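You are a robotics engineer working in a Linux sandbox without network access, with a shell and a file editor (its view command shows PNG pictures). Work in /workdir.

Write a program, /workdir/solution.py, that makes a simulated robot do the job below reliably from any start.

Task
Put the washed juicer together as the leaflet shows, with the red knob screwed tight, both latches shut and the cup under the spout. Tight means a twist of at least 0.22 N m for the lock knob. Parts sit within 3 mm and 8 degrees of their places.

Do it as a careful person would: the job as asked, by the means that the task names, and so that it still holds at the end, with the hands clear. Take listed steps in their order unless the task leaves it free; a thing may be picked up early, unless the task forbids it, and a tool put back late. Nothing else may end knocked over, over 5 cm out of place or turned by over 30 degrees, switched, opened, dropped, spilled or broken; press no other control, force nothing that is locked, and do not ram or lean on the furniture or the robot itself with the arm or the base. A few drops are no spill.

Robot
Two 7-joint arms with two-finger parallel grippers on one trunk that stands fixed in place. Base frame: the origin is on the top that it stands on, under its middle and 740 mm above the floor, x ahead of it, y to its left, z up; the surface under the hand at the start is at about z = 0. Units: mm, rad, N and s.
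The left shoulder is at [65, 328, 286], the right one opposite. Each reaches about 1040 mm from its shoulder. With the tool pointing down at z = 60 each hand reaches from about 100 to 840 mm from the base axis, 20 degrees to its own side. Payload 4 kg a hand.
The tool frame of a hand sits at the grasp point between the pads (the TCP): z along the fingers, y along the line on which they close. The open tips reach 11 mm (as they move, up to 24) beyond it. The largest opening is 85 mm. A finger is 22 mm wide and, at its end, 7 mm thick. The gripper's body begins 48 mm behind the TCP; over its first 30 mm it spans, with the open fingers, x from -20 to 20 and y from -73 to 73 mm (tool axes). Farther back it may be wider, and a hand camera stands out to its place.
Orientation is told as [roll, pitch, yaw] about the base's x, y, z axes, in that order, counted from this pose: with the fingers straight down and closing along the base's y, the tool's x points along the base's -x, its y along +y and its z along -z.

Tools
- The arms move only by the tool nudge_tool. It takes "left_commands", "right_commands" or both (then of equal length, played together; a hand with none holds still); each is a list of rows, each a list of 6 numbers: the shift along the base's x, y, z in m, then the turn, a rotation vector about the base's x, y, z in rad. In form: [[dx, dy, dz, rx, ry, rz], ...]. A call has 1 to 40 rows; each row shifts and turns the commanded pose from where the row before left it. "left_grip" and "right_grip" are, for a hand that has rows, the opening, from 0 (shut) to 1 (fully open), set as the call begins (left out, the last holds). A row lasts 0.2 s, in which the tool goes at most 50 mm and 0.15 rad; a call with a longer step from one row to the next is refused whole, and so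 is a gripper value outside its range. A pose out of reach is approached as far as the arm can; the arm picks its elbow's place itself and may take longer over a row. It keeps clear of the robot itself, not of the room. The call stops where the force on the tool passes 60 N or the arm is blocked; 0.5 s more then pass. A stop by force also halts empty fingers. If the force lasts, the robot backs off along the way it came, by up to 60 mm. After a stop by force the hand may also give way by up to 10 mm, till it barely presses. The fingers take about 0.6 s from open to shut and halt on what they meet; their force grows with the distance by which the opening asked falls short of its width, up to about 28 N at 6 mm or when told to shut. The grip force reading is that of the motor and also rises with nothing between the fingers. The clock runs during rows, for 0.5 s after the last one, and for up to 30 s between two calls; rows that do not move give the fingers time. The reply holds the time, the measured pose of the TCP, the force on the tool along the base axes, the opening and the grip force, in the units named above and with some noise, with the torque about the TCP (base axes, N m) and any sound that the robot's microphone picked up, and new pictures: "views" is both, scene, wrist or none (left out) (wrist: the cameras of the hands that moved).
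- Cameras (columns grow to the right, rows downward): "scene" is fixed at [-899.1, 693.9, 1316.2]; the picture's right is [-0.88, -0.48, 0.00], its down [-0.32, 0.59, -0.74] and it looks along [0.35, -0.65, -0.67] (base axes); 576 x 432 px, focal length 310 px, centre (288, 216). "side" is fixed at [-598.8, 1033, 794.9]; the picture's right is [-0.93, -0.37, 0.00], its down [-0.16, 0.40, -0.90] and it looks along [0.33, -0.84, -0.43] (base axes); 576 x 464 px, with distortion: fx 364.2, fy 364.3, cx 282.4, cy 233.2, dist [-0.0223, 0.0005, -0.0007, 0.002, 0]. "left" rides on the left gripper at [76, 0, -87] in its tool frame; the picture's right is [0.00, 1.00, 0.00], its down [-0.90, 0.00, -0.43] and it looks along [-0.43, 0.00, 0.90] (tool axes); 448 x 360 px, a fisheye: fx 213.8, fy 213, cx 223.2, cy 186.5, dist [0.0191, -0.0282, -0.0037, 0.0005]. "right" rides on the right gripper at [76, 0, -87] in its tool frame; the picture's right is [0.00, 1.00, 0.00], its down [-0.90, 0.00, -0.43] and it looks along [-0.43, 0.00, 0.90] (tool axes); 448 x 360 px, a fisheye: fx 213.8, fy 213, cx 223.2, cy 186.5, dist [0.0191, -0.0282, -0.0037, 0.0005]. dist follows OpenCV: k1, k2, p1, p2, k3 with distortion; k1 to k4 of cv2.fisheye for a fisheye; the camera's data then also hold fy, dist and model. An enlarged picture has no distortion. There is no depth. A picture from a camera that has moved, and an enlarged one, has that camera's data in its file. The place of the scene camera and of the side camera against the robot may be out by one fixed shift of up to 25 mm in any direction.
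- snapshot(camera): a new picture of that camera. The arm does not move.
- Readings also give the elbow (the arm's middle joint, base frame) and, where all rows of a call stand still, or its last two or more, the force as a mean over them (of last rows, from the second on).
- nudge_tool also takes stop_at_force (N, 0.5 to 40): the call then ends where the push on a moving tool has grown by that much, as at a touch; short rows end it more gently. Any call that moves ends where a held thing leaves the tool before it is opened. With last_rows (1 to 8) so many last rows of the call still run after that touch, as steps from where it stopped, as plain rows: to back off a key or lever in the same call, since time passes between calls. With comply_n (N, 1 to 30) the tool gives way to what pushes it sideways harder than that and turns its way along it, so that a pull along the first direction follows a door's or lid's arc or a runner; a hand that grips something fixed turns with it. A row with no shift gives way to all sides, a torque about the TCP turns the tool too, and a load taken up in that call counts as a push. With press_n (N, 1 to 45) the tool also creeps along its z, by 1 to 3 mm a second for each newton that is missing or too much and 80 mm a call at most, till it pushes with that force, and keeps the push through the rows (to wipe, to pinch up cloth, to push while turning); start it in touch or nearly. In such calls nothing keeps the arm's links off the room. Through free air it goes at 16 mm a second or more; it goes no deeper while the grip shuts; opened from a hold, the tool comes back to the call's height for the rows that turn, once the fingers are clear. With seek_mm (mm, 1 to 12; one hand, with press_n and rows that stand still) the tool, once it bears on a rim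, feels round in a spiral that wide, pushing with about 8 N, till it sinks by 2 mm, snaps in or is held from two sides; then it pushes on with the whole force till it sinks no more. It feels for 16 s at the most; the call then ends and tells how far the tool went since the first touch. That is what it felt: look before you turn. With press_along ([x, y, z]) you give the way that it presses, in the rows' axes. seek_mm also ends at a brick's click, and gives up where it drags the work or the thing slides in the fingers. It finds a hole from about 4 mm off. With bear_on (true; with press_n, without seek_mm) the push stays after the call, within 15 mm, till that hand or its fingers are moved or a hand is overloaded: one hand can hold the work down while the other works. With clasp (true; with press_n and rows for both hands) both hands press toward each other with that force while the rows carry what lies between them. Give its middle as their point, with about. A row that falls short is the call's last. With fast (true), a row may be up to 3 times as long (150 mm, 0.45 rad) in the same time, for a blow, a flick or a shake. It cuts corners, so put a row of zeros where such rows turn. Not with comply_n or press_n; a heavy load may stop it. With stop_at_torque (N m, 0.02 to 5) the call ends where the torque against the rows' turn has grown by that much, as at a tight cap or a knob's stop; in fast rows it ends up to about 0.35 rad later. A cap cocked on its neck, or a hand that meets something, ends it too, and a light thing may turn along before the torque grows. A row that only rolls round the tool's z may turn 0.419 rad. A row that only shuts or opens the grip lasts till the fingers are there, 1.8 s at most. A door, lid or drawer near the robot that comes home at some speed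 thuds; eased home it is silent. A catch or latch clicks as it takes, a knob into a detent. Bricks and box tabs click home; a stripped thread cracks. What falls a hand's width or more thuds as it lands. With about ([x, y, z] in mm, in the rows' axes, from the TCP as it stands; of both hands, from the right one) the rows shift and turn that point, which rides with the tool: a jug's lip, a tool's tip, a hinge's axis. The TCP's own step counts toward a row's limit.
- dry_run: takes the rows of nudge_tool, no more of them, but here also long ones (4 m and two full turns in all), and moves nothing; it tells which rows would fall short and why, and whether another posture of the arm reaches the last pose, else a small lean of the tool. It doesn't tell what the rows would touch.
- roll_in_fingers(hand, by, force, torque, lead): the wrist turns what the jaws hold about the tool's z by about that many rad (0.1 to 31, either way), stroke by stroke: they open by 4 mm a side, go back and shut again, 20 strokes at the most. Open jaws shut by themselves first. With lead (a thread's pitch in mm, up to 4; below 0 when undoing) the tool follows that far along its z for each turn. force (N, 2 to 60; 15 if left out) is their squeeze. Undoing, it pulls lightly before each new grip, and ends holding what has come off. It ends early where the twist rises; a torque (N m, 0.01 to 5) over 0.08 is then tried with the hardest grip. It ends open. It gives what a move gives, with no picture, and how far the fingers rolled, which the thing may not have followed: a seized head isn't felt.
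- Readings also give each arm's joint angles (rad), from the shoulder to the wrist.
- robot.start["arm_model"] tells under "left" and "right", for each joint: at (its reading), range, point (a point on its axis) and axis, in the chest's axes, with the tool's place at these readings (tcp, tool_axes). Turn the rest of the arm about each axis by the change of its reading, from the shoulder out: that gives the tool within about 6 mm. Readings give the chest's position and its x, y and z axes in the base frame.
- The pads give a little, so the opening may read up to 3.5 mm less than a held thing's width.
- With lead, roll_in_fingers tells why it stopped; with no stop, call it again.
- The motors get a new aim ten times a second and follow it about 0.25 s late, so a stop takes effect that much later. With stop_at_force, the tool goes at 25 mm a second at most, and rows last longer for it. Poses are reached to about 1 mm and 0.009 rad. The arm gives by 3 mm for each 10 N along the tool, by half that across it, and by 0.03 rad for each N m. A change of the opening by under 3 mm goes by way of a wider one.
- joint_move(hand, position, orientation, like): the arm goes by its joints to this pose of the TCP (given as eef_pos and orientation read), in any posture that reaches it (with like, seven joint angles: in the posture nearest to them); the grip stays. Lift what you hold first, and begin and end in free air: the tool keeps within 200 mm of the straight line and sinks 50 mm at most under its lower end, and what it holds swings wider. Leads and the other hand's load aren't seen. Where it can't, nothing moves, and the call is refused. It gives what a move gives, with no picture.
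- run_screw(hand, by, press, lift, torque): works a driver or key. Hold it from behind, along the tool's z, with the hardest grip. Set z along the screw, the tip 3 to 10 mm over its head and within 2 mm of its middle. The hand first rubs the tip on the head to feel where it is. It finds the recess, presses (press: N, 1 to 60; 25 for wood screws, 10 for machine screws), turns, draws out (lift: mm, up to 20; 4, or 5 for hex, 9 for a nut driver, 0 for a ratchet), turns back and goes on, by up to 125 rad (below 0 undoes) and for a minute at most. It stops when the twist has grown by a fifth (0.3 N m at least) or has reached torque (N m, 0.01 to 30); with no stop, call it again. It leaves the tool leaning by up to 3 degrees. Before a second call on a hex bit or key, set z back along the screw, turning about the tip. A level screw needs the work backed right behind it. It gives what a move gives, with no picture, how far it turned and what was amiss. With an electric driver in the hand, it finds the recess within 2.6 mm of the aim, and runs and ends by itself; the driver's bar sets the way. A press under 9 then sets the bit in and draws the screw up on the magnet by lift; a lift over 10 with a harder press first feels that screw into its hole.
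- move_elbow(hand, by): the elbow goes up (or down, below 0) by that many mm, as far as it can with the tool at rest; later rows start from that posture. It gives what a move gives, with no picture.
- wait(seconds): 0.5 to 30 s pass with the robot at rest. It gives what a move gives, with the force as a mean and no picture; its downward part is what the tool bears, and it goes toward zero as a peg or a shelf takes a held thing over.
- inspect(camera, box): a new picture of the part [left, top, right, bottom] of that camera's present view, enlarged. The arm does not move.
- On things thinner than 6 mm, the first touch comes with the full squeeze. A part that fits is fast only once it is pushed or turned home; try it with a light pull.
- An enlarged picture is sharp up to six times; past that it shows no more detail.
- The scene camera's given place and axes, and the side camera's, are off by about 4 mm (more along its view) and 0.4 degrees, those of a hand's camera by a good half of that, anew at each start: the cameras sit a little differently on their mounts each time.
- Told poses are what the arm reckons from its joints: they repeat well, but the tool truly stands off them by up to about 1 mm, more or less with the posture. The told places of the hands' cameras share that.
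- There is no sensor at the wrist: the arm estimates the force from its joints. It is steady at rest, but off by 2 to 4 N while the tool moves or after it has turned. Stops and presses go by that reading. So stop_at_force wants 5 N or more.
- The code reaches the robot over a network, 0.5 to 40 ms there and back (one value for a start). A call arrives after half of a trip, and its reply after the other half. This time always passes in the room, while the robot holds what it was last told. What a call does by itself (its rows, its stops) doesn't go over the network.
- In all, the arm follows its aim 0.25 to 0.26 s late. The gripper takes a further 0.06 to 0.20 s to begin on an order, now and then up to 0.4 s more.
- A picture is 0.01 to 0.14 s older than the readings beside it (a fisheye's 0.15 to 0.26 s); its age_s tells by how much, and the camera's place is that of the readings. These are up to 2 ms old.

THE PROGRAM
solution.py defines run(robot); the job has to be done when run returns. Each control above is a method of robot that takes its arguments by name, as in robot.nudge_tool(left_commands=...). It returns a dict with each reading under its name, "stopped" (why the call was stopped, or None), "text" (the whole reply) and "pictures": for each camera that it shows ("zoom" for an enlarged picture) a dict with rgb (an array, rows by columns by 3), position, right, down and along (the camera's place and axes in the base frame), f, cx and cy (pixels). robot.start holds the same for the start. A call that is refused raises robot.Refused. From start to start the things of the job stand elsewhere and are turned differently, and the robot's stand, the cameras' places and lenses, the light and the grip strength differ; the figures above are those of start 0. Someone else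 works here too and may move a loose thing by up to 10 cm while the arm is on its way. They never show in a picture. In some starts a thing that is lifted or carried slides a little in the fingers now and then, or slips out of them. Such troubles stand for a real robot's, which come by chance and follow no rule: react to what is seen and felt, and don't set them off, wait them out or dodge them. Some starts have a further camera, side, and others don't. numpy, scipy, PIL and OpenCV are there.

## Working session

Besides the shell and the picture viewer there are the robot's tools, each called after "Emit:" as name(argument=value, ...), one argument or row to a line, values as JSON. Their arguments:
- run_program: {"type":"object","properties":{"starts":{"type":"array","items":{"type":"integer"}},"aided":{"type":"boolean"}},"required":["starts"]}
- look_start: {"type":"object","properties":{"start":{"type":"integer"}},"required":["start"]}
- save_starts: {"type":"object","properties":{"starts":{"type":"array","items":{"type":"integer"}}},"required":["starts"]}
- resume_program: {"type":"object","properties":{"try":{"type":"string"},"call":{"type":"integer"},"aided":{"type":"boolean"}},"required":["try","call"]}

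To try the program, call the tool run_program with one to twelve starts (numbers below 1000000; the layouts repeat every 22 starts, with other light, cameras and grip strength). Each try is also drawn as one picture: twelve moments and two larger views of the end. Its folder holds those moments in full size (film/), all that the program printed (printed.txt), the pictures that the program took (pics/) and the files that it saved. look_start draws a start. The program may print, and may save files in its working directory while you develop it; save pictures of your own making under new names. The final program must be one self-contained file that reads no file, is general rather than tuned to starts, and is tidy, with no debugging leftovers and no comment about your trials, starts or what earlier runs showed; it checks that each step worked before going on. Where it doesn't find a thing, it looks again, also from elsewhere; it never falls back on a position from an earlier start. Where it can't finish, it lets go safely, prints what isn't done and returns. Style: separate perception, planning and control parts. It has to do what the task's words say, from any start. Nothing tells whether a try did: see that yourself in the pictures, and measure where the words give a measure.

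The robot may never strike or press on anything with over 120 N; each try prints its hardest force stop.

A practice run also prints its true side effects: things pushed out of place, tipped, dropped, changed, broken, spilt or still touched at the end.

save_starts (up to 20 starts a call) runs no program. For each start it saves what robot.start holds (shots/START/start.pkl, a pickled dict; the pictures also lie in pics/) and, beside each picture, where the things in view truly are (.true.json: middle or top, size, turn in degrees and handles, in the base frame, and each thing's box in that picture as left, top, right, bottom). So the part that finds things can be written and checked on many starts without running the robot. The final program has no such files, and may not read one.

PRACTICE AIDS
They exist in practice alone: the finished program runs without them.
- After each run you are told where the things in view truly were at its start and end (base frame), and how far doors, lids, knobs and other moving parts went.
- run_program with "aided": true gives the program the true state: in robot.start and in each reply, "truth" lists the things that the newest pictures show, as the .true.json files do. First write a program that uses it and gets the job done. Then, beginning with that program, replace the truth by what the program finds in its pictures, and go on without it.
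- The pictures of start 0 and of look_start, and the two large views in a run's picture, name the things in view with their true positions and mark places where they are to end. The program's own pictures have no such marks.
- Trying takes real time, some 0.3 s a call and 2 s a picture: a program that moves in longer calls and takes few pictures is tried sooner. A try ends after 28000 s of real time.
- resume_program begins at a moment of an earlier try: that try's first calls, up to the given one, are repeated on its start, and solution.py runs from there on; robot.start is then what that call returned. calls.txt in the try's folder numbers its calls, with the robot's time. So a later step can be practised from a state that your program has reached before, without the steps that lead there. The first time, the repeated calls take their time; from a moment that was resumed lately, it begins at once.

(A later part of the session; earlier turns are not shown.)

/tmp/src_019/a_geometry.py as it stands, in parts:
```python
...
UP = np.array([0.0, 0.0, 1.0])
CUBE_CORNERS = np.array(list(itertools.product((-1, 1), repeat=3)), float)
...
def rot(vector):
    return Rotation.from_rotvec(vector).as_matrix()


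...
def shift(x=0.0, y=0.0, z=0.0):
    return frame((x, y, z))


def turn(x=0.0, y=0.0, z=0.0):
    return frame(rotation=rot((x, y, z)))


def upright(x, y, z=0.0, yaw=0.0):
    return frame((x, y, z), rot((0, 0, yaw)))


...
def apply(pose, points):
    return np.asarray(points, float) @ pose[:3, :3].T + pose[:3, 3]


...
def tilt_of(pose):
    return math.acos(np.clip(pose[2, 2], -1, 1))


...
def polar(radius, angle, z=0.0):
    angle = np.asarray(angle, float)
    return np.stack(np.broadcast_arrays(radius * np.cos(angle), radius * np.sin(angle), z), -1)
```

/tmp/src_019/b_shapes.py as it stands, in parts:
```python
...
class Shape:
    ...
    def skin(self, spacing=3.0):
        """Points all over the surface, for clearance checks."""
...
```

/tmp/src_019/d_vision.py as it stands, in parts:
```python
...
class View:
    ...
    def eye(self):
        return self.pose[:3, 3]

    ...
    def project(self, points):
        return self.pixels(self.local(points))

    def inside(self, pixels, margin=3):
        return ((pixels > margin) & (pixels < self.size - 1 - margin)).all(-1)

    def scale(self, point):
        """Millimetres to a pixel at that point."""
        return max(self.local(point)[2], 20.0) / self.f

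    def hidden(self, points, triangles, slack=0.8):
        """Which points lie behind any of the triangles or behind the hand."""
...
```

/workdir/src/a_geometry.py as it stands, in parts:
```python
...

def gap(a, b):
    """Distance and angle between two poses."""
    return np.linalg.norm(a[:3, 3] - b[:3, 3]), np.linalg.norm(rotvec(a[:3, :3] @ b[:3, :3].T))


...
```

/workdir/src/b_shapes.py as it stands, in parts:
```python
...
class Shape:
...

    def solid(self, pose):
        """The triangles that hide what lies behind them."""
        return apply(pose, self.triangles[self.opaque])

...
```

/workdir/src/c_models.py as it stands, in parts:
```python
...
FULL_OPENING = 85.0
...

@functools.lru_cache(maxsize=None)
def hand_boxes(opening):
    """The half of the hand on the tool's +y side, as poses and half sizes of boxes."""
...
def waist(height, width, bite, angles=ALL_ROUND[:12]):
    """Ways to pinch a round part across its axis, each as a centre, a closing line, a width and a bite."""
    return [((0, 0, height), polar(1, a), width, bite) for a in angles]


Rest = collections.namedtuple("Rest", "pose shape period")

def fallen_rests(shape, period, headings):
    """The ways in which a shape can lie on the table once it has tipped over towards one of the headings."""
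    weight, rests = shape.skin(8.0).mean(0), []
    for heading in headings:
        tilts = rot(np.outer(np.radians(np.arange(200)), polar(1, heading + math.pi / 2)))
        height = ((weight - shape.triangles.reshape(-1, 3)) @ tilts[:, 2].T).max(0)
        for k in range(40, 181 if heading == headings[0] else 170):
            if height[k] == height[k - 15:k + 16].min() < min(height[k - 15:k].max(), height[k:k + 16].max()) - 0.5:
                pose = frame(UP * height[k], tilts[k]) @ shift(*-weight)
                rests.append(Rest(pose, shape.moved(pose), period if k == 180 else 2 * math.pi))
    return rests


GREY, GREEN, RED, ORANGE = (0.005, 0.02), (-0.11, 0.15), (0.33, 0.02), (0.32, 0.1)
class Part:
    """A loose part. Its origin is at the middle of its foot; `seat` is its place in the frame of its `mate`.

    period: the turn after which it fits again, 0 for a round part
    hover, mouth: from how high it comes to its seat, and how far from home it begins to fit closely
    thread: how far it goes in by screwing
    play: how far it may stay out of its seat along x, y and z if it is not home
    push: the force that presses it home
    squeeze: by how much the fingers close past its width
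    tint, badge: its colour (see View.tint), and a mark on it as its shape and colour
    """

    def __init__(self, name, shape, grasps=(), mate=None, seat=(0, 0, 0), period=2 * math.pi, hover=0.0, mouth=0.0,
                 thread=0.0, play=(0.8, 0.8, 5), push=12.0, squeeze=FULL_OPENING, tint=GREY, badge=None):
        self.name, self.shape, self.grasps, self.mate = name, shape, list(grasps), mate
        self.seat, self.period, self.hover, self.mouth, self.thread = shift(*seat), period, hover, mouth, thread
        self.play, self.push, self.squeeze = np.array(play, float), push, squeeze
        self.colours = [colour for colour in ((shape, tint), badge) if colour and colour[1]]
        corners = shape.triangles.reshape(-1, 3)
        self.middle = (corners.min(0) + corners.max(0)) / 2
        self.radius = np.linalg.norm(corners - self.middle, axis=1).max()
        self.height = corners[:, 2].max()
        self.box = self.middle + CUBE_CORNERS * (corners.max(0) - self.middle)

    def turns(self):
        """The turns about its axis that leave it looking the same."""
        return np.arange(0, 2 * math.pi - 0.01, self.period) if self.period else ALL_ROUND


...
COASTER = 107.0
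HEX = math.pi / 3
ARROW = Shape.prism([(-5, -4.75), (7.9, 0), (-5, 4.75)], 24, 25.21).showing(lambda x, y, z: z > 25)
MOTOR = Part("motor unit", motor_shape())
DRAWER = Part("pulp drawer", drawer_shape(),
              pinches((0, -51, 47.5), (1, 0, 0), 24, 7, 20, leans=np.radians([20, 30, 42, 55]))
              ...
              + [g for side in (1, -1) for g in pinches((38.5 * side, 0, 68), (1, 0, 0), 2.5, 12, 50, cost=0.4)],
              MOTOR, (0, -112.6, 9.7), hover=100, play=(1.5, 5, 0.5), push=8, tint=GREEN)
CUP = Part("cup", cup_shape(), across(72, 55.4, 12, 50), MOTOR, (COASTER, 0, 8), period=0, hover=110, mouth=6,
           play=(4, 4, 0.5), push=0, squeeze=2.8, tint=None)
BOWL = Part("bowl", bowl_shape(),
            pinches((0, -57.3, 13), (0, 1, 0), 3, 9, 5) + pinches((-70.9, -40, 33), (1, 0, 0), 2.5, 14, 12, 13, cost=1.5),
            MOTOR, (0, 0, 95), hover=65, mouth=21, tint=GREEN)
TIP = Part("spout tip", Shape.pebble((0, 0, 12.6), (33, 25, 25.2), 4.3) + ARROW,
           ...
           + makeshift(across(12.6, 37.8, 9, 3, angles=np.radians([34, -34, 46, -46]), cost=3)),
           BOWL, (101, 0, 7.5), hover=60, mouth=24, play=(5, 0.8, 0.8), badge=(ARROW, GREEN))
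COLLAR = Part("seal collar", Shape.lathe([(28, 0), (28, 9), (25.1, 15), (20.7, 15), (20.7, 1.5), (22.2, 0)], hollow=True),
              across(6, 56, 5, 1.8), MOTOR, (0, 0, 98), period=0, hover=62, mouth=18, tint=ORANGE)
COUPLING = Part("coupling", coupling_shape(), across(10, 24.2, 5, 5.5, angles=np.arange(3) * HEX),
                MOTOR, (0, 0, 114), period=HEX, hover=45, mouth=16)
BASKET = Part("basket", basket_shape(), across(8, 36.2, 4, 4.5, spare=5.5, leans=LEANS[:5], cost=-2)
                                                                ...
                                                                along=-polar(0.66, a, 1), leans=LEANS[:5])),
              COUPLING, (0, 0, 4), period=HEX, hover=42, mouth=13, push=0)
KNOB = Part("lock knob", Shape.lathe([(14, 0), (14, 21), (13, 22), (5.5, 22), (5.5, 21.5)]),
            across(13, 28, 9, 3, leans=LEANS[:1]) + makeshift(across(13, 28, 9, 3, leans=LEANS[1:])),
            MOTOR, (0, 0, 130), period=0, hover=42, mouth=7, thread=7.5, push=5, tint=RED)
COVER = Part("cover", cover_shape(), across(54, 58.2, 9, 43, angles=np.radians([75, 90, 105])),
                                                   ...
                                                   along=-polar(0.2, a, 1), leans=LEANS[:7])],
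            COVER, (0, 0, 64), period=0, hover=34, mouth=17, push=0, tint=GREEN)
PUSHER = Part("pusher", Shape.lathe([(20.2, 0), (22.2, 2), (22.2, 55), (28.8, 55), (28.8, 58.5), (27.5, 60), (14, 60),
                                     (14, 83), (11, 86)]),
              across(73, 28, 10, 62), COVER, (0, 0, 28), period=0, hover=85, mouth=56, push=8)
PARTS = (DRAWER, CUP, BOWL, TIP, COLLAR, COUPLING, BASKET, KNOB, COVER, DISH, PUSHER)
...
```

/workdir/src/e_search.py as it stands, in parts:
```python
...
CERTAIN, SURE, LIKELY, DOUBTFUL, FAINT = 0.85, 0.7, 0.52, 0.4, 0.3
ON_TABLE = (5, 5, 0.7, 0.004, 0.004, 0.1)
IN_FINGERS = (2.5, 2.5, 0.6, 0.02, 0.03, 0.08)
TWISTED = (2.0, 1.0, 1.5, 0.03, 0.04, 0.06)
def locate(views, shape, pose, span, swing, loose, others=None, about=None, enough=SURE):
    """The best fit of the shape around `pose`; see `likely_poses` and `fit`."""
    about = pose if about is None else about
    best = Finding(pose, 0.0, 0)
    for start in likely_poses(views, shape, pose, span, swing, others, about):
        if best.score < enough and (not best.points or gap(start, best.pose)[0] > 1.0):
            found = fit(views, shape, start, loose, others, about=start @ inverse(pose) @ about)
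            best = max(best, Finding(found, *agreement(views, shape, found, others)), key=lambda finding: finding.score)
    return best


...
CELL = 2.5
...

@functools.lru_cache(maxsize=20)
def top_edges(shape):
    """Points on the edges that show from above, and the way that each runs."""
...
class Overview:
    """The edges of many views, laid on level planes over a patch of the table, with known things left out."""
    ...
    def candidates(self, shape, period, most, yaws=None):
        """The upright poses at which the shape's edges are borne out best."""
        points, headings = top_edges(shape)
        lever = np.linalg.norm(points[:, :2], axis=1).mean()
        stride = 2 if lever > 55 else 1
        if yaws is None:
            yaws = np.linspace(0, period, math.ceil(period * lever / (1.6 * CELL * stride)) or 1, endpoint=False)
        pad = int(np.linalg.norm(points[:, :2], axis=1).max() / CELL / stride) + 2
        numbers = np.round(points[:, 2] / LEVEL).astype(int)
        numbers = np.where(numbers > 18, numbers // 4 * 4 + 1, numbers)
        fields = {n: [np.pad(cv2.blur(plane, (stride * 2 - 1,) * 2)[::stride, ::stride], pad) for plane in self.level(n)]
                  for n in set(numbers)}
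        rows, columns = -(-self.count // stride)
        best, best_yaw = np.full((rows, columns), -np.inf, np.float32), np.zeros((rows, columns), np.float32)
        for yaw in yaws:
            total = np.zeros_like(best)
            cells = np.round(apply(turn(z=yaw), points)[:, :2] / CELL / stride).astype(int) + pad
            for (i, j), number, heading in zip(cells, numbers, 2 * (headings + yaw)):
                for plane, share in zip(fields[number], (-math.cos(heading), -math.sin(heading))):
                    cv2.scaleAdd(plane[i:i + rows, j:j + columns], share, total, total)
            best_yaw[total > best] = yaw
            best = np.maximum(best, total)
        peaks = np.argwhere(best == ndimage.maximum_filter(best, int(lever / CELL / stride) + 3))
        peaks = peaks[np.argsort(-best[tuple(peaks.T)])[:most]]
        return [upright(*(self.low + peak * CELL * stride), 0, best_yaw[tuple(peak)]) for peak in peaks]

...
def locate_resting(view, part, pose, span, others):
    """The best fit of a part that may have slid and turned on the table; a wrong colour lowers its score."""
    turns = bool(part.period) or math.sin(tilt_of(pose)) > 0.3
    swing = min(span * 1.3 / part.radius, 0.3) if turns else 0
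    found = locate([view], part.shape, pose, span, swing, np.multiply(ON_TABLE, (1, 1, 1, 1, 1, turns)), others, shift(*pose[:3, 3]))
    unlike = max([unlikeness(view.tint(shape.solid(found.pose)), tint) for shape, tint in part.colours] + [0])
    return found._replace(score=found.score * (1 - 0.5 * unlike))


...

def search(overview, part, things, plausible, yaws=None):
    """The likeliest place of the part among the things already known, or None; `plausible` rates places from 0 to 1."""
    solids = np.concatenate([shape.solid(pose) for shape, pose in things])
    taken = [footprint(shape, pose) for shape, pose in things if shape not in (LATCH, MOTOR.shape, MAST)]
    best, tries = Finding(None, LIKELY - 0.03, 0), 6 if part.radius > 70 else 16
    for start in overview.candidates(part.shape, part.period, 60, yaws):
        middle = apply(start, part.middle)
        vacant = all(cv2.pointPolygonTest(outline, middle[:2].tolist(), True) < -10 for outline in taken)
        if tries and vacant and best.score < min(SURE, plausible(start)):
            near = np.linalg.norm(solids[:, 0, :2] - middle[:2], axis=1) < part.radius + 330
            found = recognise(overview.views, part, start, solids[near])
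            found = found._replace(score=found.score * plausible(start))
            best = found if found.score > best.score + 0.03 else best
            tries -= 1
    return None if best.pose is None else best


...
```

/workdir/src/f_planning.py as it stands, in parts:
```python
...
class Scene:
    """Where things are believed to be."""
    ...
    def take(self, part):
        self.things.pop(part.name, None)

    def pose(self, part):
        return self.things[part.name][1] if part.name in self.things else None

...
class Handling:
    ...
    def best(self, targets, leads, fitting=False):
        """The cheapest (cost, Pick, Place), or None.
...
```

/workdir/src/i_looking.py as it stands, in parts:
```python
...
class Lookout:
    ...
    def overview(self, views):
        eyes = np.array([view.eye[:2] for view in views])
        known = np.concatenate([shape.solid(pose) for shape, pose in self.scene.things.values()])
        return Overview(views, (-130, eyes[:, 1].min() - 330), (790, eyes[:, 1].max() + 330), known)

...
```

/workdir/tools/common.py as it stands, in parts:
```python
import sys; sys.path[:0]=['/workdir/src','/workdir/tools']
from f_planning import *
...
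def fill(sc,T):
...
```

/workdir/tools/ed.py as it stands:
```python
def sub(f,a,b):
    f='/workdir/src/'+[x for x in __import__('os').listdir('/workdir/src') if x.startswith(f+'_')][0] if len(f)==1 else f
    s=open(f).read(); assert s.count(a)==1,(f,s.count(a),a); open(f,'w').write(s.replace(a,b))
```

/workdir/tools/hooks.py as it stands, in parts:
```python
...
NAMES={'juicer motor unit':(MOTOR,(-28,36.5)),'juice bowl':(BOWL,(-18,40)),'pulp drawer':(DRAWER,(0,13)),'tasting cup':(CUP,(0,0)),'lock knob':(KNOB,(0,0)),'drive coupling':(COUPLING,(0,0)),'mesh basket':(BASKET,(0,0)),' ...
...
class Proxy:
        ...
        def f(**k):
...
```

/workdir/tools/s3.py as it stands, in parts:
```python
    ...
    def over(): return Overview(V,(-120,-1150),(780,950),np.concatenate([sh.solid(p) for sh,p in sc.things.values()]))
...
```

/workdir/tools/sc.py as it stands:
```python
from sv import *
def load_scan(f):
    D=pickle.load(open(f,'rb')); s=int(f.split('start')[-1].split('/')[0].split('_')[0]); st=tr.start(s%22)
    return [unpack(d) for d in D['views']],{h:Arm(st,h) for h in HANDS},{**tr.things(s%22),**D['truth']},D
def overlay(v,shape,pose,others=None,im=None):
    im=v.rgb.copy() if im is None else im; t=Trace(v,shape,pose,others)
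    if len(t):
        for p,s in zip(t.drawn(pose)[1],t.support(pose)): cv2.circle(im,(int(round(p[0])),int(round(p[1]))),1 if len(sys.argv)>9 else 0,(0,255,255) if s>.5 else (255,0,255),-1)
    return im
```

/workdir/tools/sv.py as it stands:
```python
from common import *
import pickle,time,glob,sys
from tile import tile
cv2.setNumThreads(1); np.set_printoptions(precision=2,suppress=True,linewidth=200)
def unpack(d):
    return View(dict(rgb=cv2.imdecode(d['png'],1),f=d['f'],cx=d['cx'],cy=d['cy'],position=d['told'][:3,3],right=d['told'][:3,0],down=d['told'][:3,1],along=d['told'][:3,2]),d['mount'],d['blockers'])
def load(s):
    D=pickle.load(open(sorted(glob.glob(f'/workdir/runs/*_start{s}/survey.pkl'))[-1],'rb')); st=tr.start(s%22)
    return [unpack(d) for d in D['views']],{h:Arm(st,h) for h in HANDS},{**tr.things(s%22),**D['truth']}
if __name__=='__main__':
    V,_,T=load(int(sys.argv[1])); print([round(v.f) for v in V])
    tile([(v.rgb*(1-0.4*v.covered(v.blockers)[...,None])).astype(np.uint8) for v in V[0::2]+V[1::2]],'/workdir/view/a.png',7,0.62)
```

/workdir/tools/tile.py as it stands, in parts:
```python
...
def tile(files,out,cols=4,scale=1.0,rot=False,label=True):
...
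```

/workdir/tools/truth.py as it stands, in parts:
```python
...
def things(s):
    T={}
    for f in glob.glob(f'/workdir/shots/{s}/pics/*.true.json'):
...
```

```bash
cd /workdir; cat > /tmp/e4.py <<'E'
import sys; sys.path.insert(0,'/workdir/tools')
from ed import sub
sub('b','''    def solid(self, pose):''','''    def centre_of_weight(self):
        sides = self.triangles[:, 1:] - self.triangles[:, :1]
        return np.average(self.triangles.mean(1), 0, np.linalg.norm(np.cross(sides[:, 0], sides[:, 1]), axis=1))

    def solid(self, pose):''')
sub('c','''def fallen_rests(shape, period, headings):
    """The ways in which a shape can lie on the table once it has tipped over towards one of the headings."""
    weight, rests = shape.skin(8.0).mean(0), []
    for heading in headings:
        tilts = rot(np.outer(np.radians(np.arange(200)), polar(1, heading + math.pi / 2)))
        height = ((weight - shape.triangles.reshape(-1, 3)) @ tilts[:, 2].T).max(0)
        for k in range(40, 181 if heading == headings[0] else 170):
''','''def rests_of(shape, period):
    """The ways in which a shape can stay on the table: upright, and as it lies once it has tipped over."""
    weight, rests = shape.centre_of_weight(), [Rest(np.eye(4), shape, period)]
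    for quarter in range(1 if period < math.pi else 4):
        tilts = rot(np.outer(np.radians(np.arange(200)), polar(1, (quarter + 1) * math.pi / 2)))
        height = ((weight - shape.triangles.reshape(-1, 3)) @ tilts[:, 2].T).max(0)
        for k in range(40, 170 if quarter else 181):
''')
sub('c','''    squeeze: by how much the fingers close past its width
''','''    squeeze: by how much the fingers close past its width
    waists: where it can be pinched when it has fallen over (see `waist`)
    twins: turns about its middle after which it looks nearly the same
''')
sub('c','squeeze=FULL_OPENING, tint=GREY, badge=None):','''squeeze=FULL_OPENING, waists=(), twins=(), tint=GREY,
                 badge=None):''')
sub('c','''        self.box = self.middle + CUBE_CORNERS * (corners.max(0) - self.middle)
''','''        self.box = self.middle + CUBE_CORNERS * (corners.max(0) - self.middle)
        self.waists, self.rests = waists, rests_of(shape, period)
        self.twins = [shift(*self.middle) @ twin @ shift(*-self.middle) for twin in (np.eye(4), *twins)]
''')
sub('c','''HEX = math.pi / 3
''','''HEX = math.pi / 3
X, Y = np.eye(3)[:2]
FLIP = turn(y=math.pi)
''')
sub('c','''play=(1.5, 5, 0.5), push=8, tint=GREEN)''','''play=(1.5, 5, 0.5), push=8, tint=GREEN,
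              waists=[((x, 0, 14), Y, 64, 10) for x in (-26, 0, 26)] + [((0, 18, z), X, 79.6, 10) for z in (20, 58)]
              + [((0, -50, 47.5), X, 24, 8)])''')
sub('c','squeeze=2.8, tint=None)','squeeze=2.8, waists=waist(30, 49.5, 9) + waist(14, 47.5, 9), tint=None)')
sub('c','''hover=65, mouth=21, tint=GREEN)''','''hover=65, mouth=21, waists=[((0, -51.4, 1.5), Y, 67, 8)], tint=GREEN)''')
sub('c','''play=(5, 0.8, 0.8), badge=(ARROW, GREEN))''','''play=(5, 0.8, 0.8), badge=(ARROW, GREEN),
           waists=[((0, 0, 12.6), closing, width, 4) for closing, width in ((X, 33), (Y, 25), (UP, 25.2))],
           twins=[turn(z=end) @ turn(x=k * math.pi / 2) for end in (math.pi, 0) for k in range(4) if end or k])''')
sub('c','hover=62, mouth=18, tint=ORANGE)','''hover=62, mouth=18, waists=waist(4, 56, 4),
              twins=[FLIP], tint=ORANGE)''')
sub('c','period=HEX, hover=45, mouth=16)','period=HEX, hover=45, mouth=16, waists=waist(2, 39.2, 4))')
sub('c','period=HEX, hover=42, mouth=13, push=0)','period=HEX, hover=42, mouth=13, push=0, waists=waist(1, 63, 1.5))')
sub('c','thread=7.5, push=5, tint=RED)','''thread=7.5, push=5, waists=waist(8, 28, 5), twins=[FLIP],
            tint=RED)''')
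sub('c','hover=34, mouth=17, push=0, tint=GREEN)','hover=34, mouth=17, push=0, waists=waist(5, 61.2, 4), tint=GREEN)')
sub('c','hover=85, mouth=56, push=8)','''hover=85, mouth=56, push=8,
              waists=waist(30, 44.4, 8) + waist(12, 44.4, 8))''')
sub('a','''def gap(a, b):''','''def is_upright(pose):
    return tilt_of(pose) < 0.3


def gap(a, b):''')
# perception
sub('e','''ON_TABLE = (5, 5, 0.7, 0.004, 0.004, 0.1)
''','''STANDING = (5, 5, 0.7, 0.004, 0.004, 0.1)
LYING = (5, 5, 1.0, 0.025, 0.025, 0.1)
''')
sub('e','''    found = locate([view], part.shape, pose, span, swing, np.multiply(ON_TABLE, (1, 1, 1, 1, 1, turns)), others, shift(*pose[:3, 3]))
''','''    loose = np.multiply(STANDING if is_upright(pose) else LYING, (1, 1, 1, 1, 1, turns))
    found = locate([view], part.shape, pose, span, swing, loose, others, shift(*apply(pose, part.middle)[:2]))
''')
sub('e','''def search(overview, part, things, plausible, yaws=None):
    """The likeliest place of the part among the things already known, or None; `plausible` rates places from 0 to 1."""''','''def search(overview, part, rest, things, plausible, yaws=None):
    """The likeliest place of the part in that rest among the known things; `plausible` rates poses from 0 to 1."""''')
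sub('e','''    for start in overview.candidates(part.shape, part.period, 60, yaws):
        middle''','''    for start in overview.candidates(rest.shape, rest.period, 60, yaws) @ rest.pose:
        middle''')
sub('e','''        return [upright(*(self.low + peak * CELL * stride), 0, best_yaw[tuple(peak)]) for peak in peaks]''','''        return np.array([upright(*(self.low + peak * CELL * stride), 0, best_yaw[tuple(peak)]) for peak in peaks])''')
sub('e','''    return None if best.pose is None else best
''','''    return best
''')
sub('e','@functools.lru_cache(maxsize=20)\ndef top_edges','@functools.lru_cache(maxsize=None)\ndef top_edges')
E
python3 /tmp/e4.py; cd tools; cat s4.py; cat > r1.py <<'E'
"""rest search on drop runs: python3 r1.py start scan"""
from sc import *
s=int(sys.argv[1]); f=sorted(glob.glob(f'/workdir/runs/020_start{s}/scan*.pkl'))
V,arms,T,D=load_scan(f[int(sys.argv[2])]); sc=Scene(arms); fill(sc,T)
eyes=np.array([v.eye[:2] for v in V])
for n,(p,off) in NAMES.items():
    t=T[n]
    if t['tilt']>10 : sc.take(p)
todo=[(n,p) for n,(p,o) in NAMES.items() if sc.pose(p) is None]
known=np.concatenate([sh.solid(po) for sh,po in sc.things.values()])
O=Overview(V,(-130,eyes[:,1].min()-330),(790,eyes[:,1].max()+330),known)
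for n,p in todo:
    t=T[n]; print(p.name,t['centre'],t['tilt'])
    for r in p.rests:
        t0=time.time(); b=search(O,p,r,sc.things.values(),lambda q:1.0)
        if b.pose is not None: print('   ',round(math.degrees(tilt_of(r.pose))),f'{b.score:.2f}',b.points,'off',apply(b.pose,p.middle)-t['centre'],f'{time.time()-t0:.1f}s')
E
export OMP_NUM_THREADS=1 OPENBLAS_NUM_THREADS=1; (for a in "44 3" "63 2" "50 6"; do timeout 250 python3 r1.py $a; done > /tmp/a.txt 2>&1 & for a in "65 2" "58 2"; do timeout 250 python3 r1.py $a; done > /tmp/b.txt 2>&1; wait); cat /tmp/a.txt /tmp/b.txt
```

```text
from sc import *
import e_search
# per-part true/false margins on saved scans, with all other things known from the truth
TN={p.name:(n,o) for n,(p,o) in NAMES.items()}
LOG=[]; _r=e_search.recognise
def rec(*a):
    f=_r(*a); LOG.append(f); return f
e_search.recognise=rec; e_search.SURE=2
parts=eval(sys.argv[1]); files=sum((sorted(glob.glob('/workdir/runs/'+g)) for g in sys.argv[2:]),[])
for f in files:
    V,arms,T,D=load_scan(f); out=[]
    for p in parts:
        sc=Scene(arms); fill(sc,T); sc.take(p); LOG.clear()
        O=None; O=Overview(V,(-120,-1150),(780,950),np.concatenate([sh.solid(q) for sh,q in sc.things.values()]))
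        B=search(O,p,sc.things.values()); n,off=TN[p.name]; tp=tpose(T[n],off); F=LOG
        d=[np.linalg.norm(x.pose[:2,3]-tp[:2,3]) for x in F]; good=[x.score for x,e in zip(F,d) if e<12]; bad=sorted([x for x,e in zip(F,d) if e>=12],key=lambda x:-x.score)
        tints=[np.round(v.tint(sh.solid(x.pose)),2) for x in [_r(V,p,tp,None)] for v in V if v.inside(v.project(tp[:3,3]),20) for sh,t in p.colours if v.tint(sh.solid(x.pose)) is not None][:4]
        out.append(f"{p.name.split()[-1][:4]} {max(good+[0])*100:.0f}/{bad[0].score*100:.0f}@{bad[0].pose[:2,3].round()} r{np.argmin(d)} {' '.join(map(str,tints)) if len(parts)==1 else ''}")
    print(f[14:],'|'.join(out),flush=True)
pulp drawer [556.0, 108.0, 40.0] 90
    0 0.63 495 off [ 0.17  0.09 -1.  ] 3.4s
    90 0.52 320 off [-207.61  295.25   -0.2 ] 3.0s
    58 0.55 220 off [ 24.3  573.43  -3.06] 3.6s
coupling [138.0, -149.0, 8.0] 180
    180 0.65 114 off [-1.05 -0.96  0.  ] 1.7s
pusher [335.0, 36.0, 34.0] 97
spout tip [505.0, 135.0, 17.0] 90
    90 0.54 52 off [-1.39 -0.71 -0.5 ] 1.7s
    180 0.52 55 off [-1.83  0.12 -4.43] 1.8s
    90 0.53 61 off [-1.25 -0.16 -4.5 ] 1.8s
pulp drawer [289.0, 183.0, 40.0] 90
    0 0.55 469 off [ 0.54 -1.5  -1.  ] 3.7s
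    90 0.83 314 off [-0.03 -1.63 -0.2 ] 2.8s
    90 0.65 346 off [ 3.78  0.69 -0.2 ] 2.8s
    58 0.53 264 off [295.62 233.    -3.06] 4.1s
cup [320.0, 47.0, 25.0] 86
    85 0.80 430 off [-0.59 -2.87  1.53] 2.5s
lock knob [396.0, -208.0, 14.0] 90
    90 0.60 70 off [ 0.01 -1.44  0.  ] 2.2s
    180 0.56 56 off [-1.63 -2.37 -3.  ] 1.2s
coupling [580.0, -137.0, 17.0] 152
pusher [416.0, -61.0, 27.0] 82
    83 0.70 199 off [-0.15 -1.85  0.12] 1.5s
pulp drawer [-179.0, -960.0, -699.0] 90
    90 0.63 318 off [ 529.59 1163.05  738.8 ] 3.4s
    90 0.69 377 off [ 531.29 1145.33  744.  ] 3.0s
    90 0.68 344 off [ 531.15 1132.76  738.8 ] 2.7s
cup [704.0, -377.0, 28.0] 89
    85 0.52 129 off [-400.55 1201.76   -1.47] 4.0s
    180 0.61 264 off [-54.06  71.86  12.33] 1.6s
pusher [203.0, 31.0, 28.0] 82
    83 0.58 299 off [-0.34 -0.03 -0.88] 3.8s
seal collar [428.0, -244.0, 8.0] 180
    0 0.61 265 off [ 1.04  0.67 -0.5 ] 1.2s
    180 0.79 304 off [-0.57 -0.73 -0.5 ] 0.2s
feed dish [633.0, -312.0, 15.0] 180
    180 0.91 355 off [-0.23 -2.24  0.  ] 0.2s
pulp drawer [534.0, -469.0, 40.0] 90
    0 0.53 409 off [-213.39 1152.89   -1.  ] 3.6s
    90 0.79 503 off [-273.21  344.53   -0.2 ] 3.4s
    90 0.54 314 off [-191.07 1149.     -0.2 ] 2.9s
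cup [684.0, -651.0, 28.0] 82
    0 0.64 113 off [-275.99 -125.75   12.33] 2.2s
    85 0.64 181 off [-290.38  600.86   -1.47] 4.3s
    180 0.62 288 off [-106.24   98.75   12.33] 2.0s
coupling [483.0, -584.0, 8.0] 180
    180 0.70 50 off [ 1.95 -0.61  0.  ] 1.8s
pusher [563.0, -366.0, 27.0] 82
    83 0.71 263 off [ 0.67 -1.44  0.12] 1.6s
seal collar [571.0, -556.0, 8.0] 180
    0 0.54 204 off [ 4.34  1.05 -0.5 ] 1.3s
    180 0.86 252 off [ 1.39 -0.27 -0.5 ] 0.2s
spout tip [549.0, -141.0, 13.0] 90
    90 0.54 29 off [-348.7   821.23    3.5 ] 1.8s
    180 0.56 59 off [-0.88 -0.8  -0.43] 1.8s
    90 0.55 59 off [-0.89 -0.8  -0.5 ] 2.1s
pulp drawer [168.0, -310.0, 39.0] 180
    90 0.75 443 off [181.74 711.52   0.8 ] 2.8s
    90 0.55 455 off [101.44 707.98   0.8 ] 2.6s
    58 0.63 260 off [308.98 765.57  -2.06] 3.6s
cup [520.0, -74.0, 25.0] 86
    85 0.67 147 off [-183.92  867.17    1.53] 3.9s
pusher [597.0, -21.0, 44.0] 119
```

```bash
cd /workdir/tools; cat tile.py | head -30; cat > r2.py <<'E'
"""crops of fallen parts in scans: python3 r2.py start:scan:name ..."""
from sc import *
ims=[]
for a in sys.argv[1:]:
    s,k,name=a.split(':')[:3]; f=sorted(glob.glob(f'/workdir/runs/020_start{s}/scan*.pkl'))
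    V,arms,T,D=load_scan(f[int(k)])
    c=np.array([t for n,t in T.items() if name in n][0]['centre']) if name[0].isalpha() else np.array(eval(name),float)
    vs=sorted([v for v in V if v.inside(v.project(c),15) and not v.hidden(c[None],np.zeros((0,3,3)))[0]],key=lambda v:np.linalg.norm(v.eye-c))[:3]
    for v in (vs+[None]*3)[:3]:
        if v is None: ims.append(np.zeros((200,200,3),np.uint8)); continue
        u=v.project(c); h=int(95/v.scale(c))
        ims.append(cv2.resize(cv2.getRectSubPix(v.rgb,(2*h,2*h),tuple(map(float,u))),(200,200),interpolation=cv2.INTER_CUBIC))
tile(ims,'/workdir/view/a.png',6,1)
E
python3 r2.py 44:3:drawer 65:2:drawer 58:2:drawer "65:2:(261,-124,40)" 58:2:cup 65:2:cup 50:6:cup 44:3:pusher 58:2:pusher 63:2:coupling
```

```text
import sys
from PIL import Image, ImageDraw
def tile(files,out,cols=4,scale=1.0,rot=False,label=True):
    ims=[Image.open(f).convert('RGB') if isinstance(f,str) else Image.fromarray(f) for f in files]
    if rot: ims=[i.rotate(180) for i in ims]
    ims=[i.resize((int(i.width*scale),int(i.height*scale)),Image.LANCZOS) for i in ims]
    W=max(i.width for i in ims);H=max(i.height for i in ims)
    rows=(len(ims)+cols-1)//cols
    im=Image.new('RGB',(W*min(cols,len(ims)),H*rows))
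    for k,i in enumerate(ims):
        if label and isinstance(files[k],str): ImageDraw.Draw(i).text((2,2),files[k].split('/')[-1],fill=(255,255,0))
        im.paste(i,((k%cols)*W,(k//cols)*H))
    im.save(out)
if __name__=='__main__':
    tile(sys.argv[4:],sys.argv[1],int(sys.argv[2]),float(sys.argv[3]))
```

View /workdir/view/a.png

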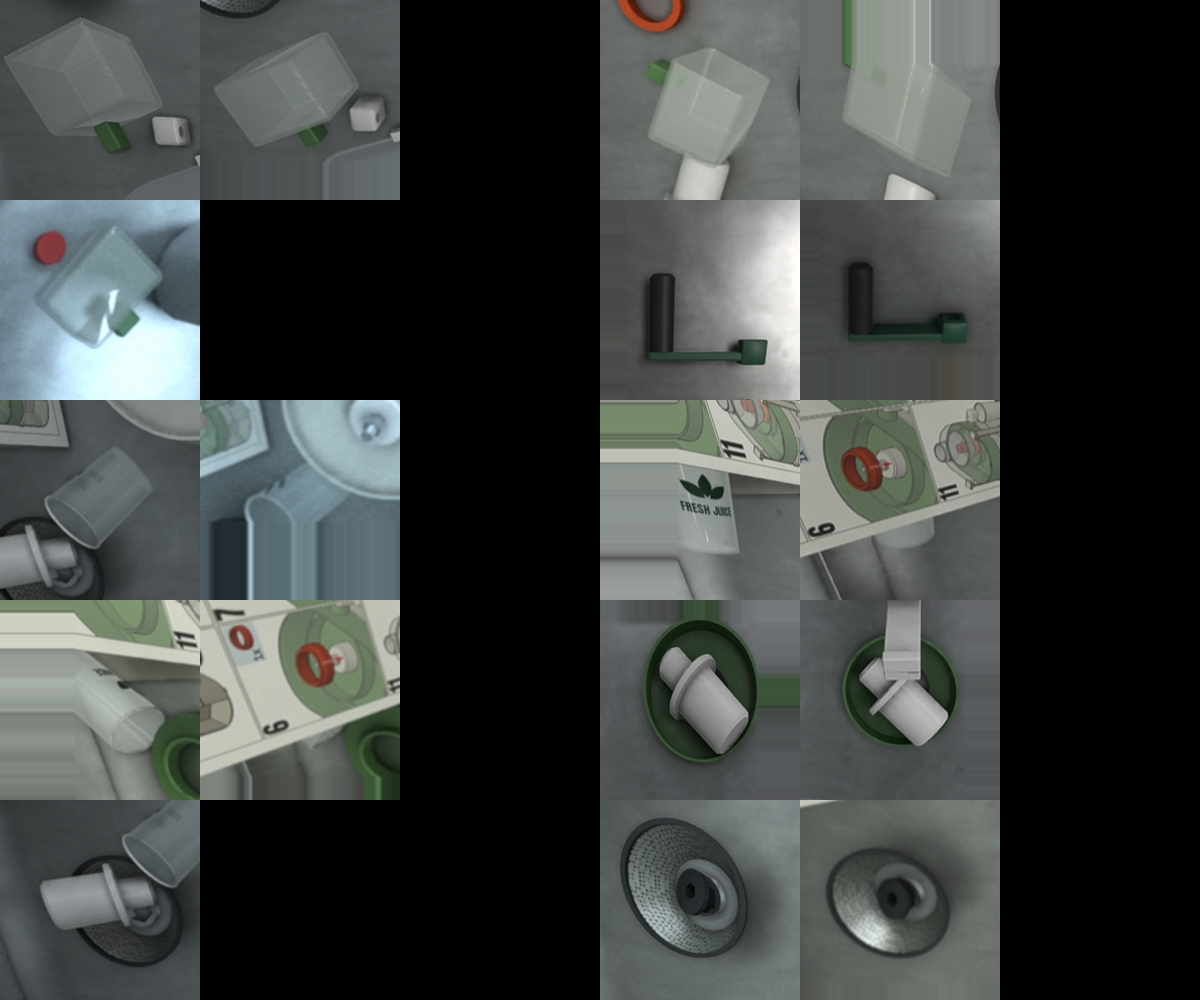

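```bash
cd /workdir/tools; cat > r3.py <<'E'
from sc import *
import e_search
s=int(sys.argv[1]); f=sorted(glob.glob(f'/workdir/runs/020_start{s}/scan*.pkl'))
V,arms,T,D=load_scan(f[int(sys.argv[2])]); sc=Scene(arms); fill(sc,T); p=eval(sys.argv[3])
eyes=np.array([v.eye[:2] for v in V])
for n,(q,off) in NAMES.items():
    if T[n]['tilt']>10 : sc.take(q)
    if q is p: t=T[n]
known=np.concatenate([sh.solid(po) for sh,po in sc.things.values()])
O=Overview(V,(-130,eyes[:,1].min()-330),(790,eyes[:,1].max()+330),known)
ims=[]
for k in eval(sys.argv[4]):
    r=p.rests[k]; C=O.candidates(r.shape,r.period,60)@r.pose; d=[np.linalg.norm(apply(c,p.middle)[:2]-t['centre'][:2]) for c in C]
    print(k,round(math.degrees(tilt_of(r.pose))),'rank',np.argmin(d),min(d))
    for c in [C[np.argmin(d)]]+([search(O,p,r,sc.things.values(),lambda q:1.0).pose] if len(sys.argv)>5 else []):
        if c is None: continue
        m=apply(c,p.middle)
        for v in V:
            if v.inside(v.project(m),-0.3*p.radius/v.scale(m)):
                b=locate_resting(v,p,c,9,known); print('   ',m,f'{b.score:.2f}',b.points,[v.tint(sh.solid(b.pose)) for sh,_ in p.colours])
                if b.points>20:
                    u=v.project(m); h=int(1.5*p.radius/v.scale(m))
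                    ims.append(cv2.resize(cv2.getRectSubPix(overlay(v,p.shape,b.pose,known),(2*h,2*h),tuple(map(float,u))),(290,290),interpolation=cv2.INTER_CUBIC))
tile(ims[:12],'/workdir/view/a.png',4,1)
E
export OMP_NUM_THREADS=1 OPENBLAS_NUM_THREADS=1; python3 r3.py 65 2 DRAWER "[1,3,4]" 1
```

```text
1 90 rank 18 24.292412256065475
    [ 513.05 -456.71   39.8 ] 0.48 191 [array([-0.02,  0.02])]
    [ 513.05 -456.71   39.8 ] 0.40 188 [array([-0.01,  0.01])]
    [ 260.79 -124.47   39.8 ] 0.37 189 [array([-0.  ,  0.01])]
    [ 260.79 -124.47   39.8 ] 0.29 154 [array([-0.01,  0.  ])]
    [ 260.79 -124.47   39.8 ] 0.47 83 [array([-0.01,  0.  ])]
3 90 rank 26 179.02854538013702
    [ 707.59 -425.22   45.  ] 0.21 213 [array([-0.01,  0.01])]
4 90 rank 17 2.7647298095130552
    [ 536.4  -470.37   39.8 ] 0.59 185 [array([-0.02,  0.03])]
    [ 536.4  -470.37   39.8 ] 0.62 195 [array([-0.04,  0.05])]
    [342.93 680.    39.8 ] 0.50 79 [None]
    [342.93 680.    39.8 ] 0.38 166 [array([-0.01,  0.02])]
    [342.93 680.    39.8 ] 0.60 31 [None]
    [342.93 680.    39.8 ] 0.67 43 [None]
```

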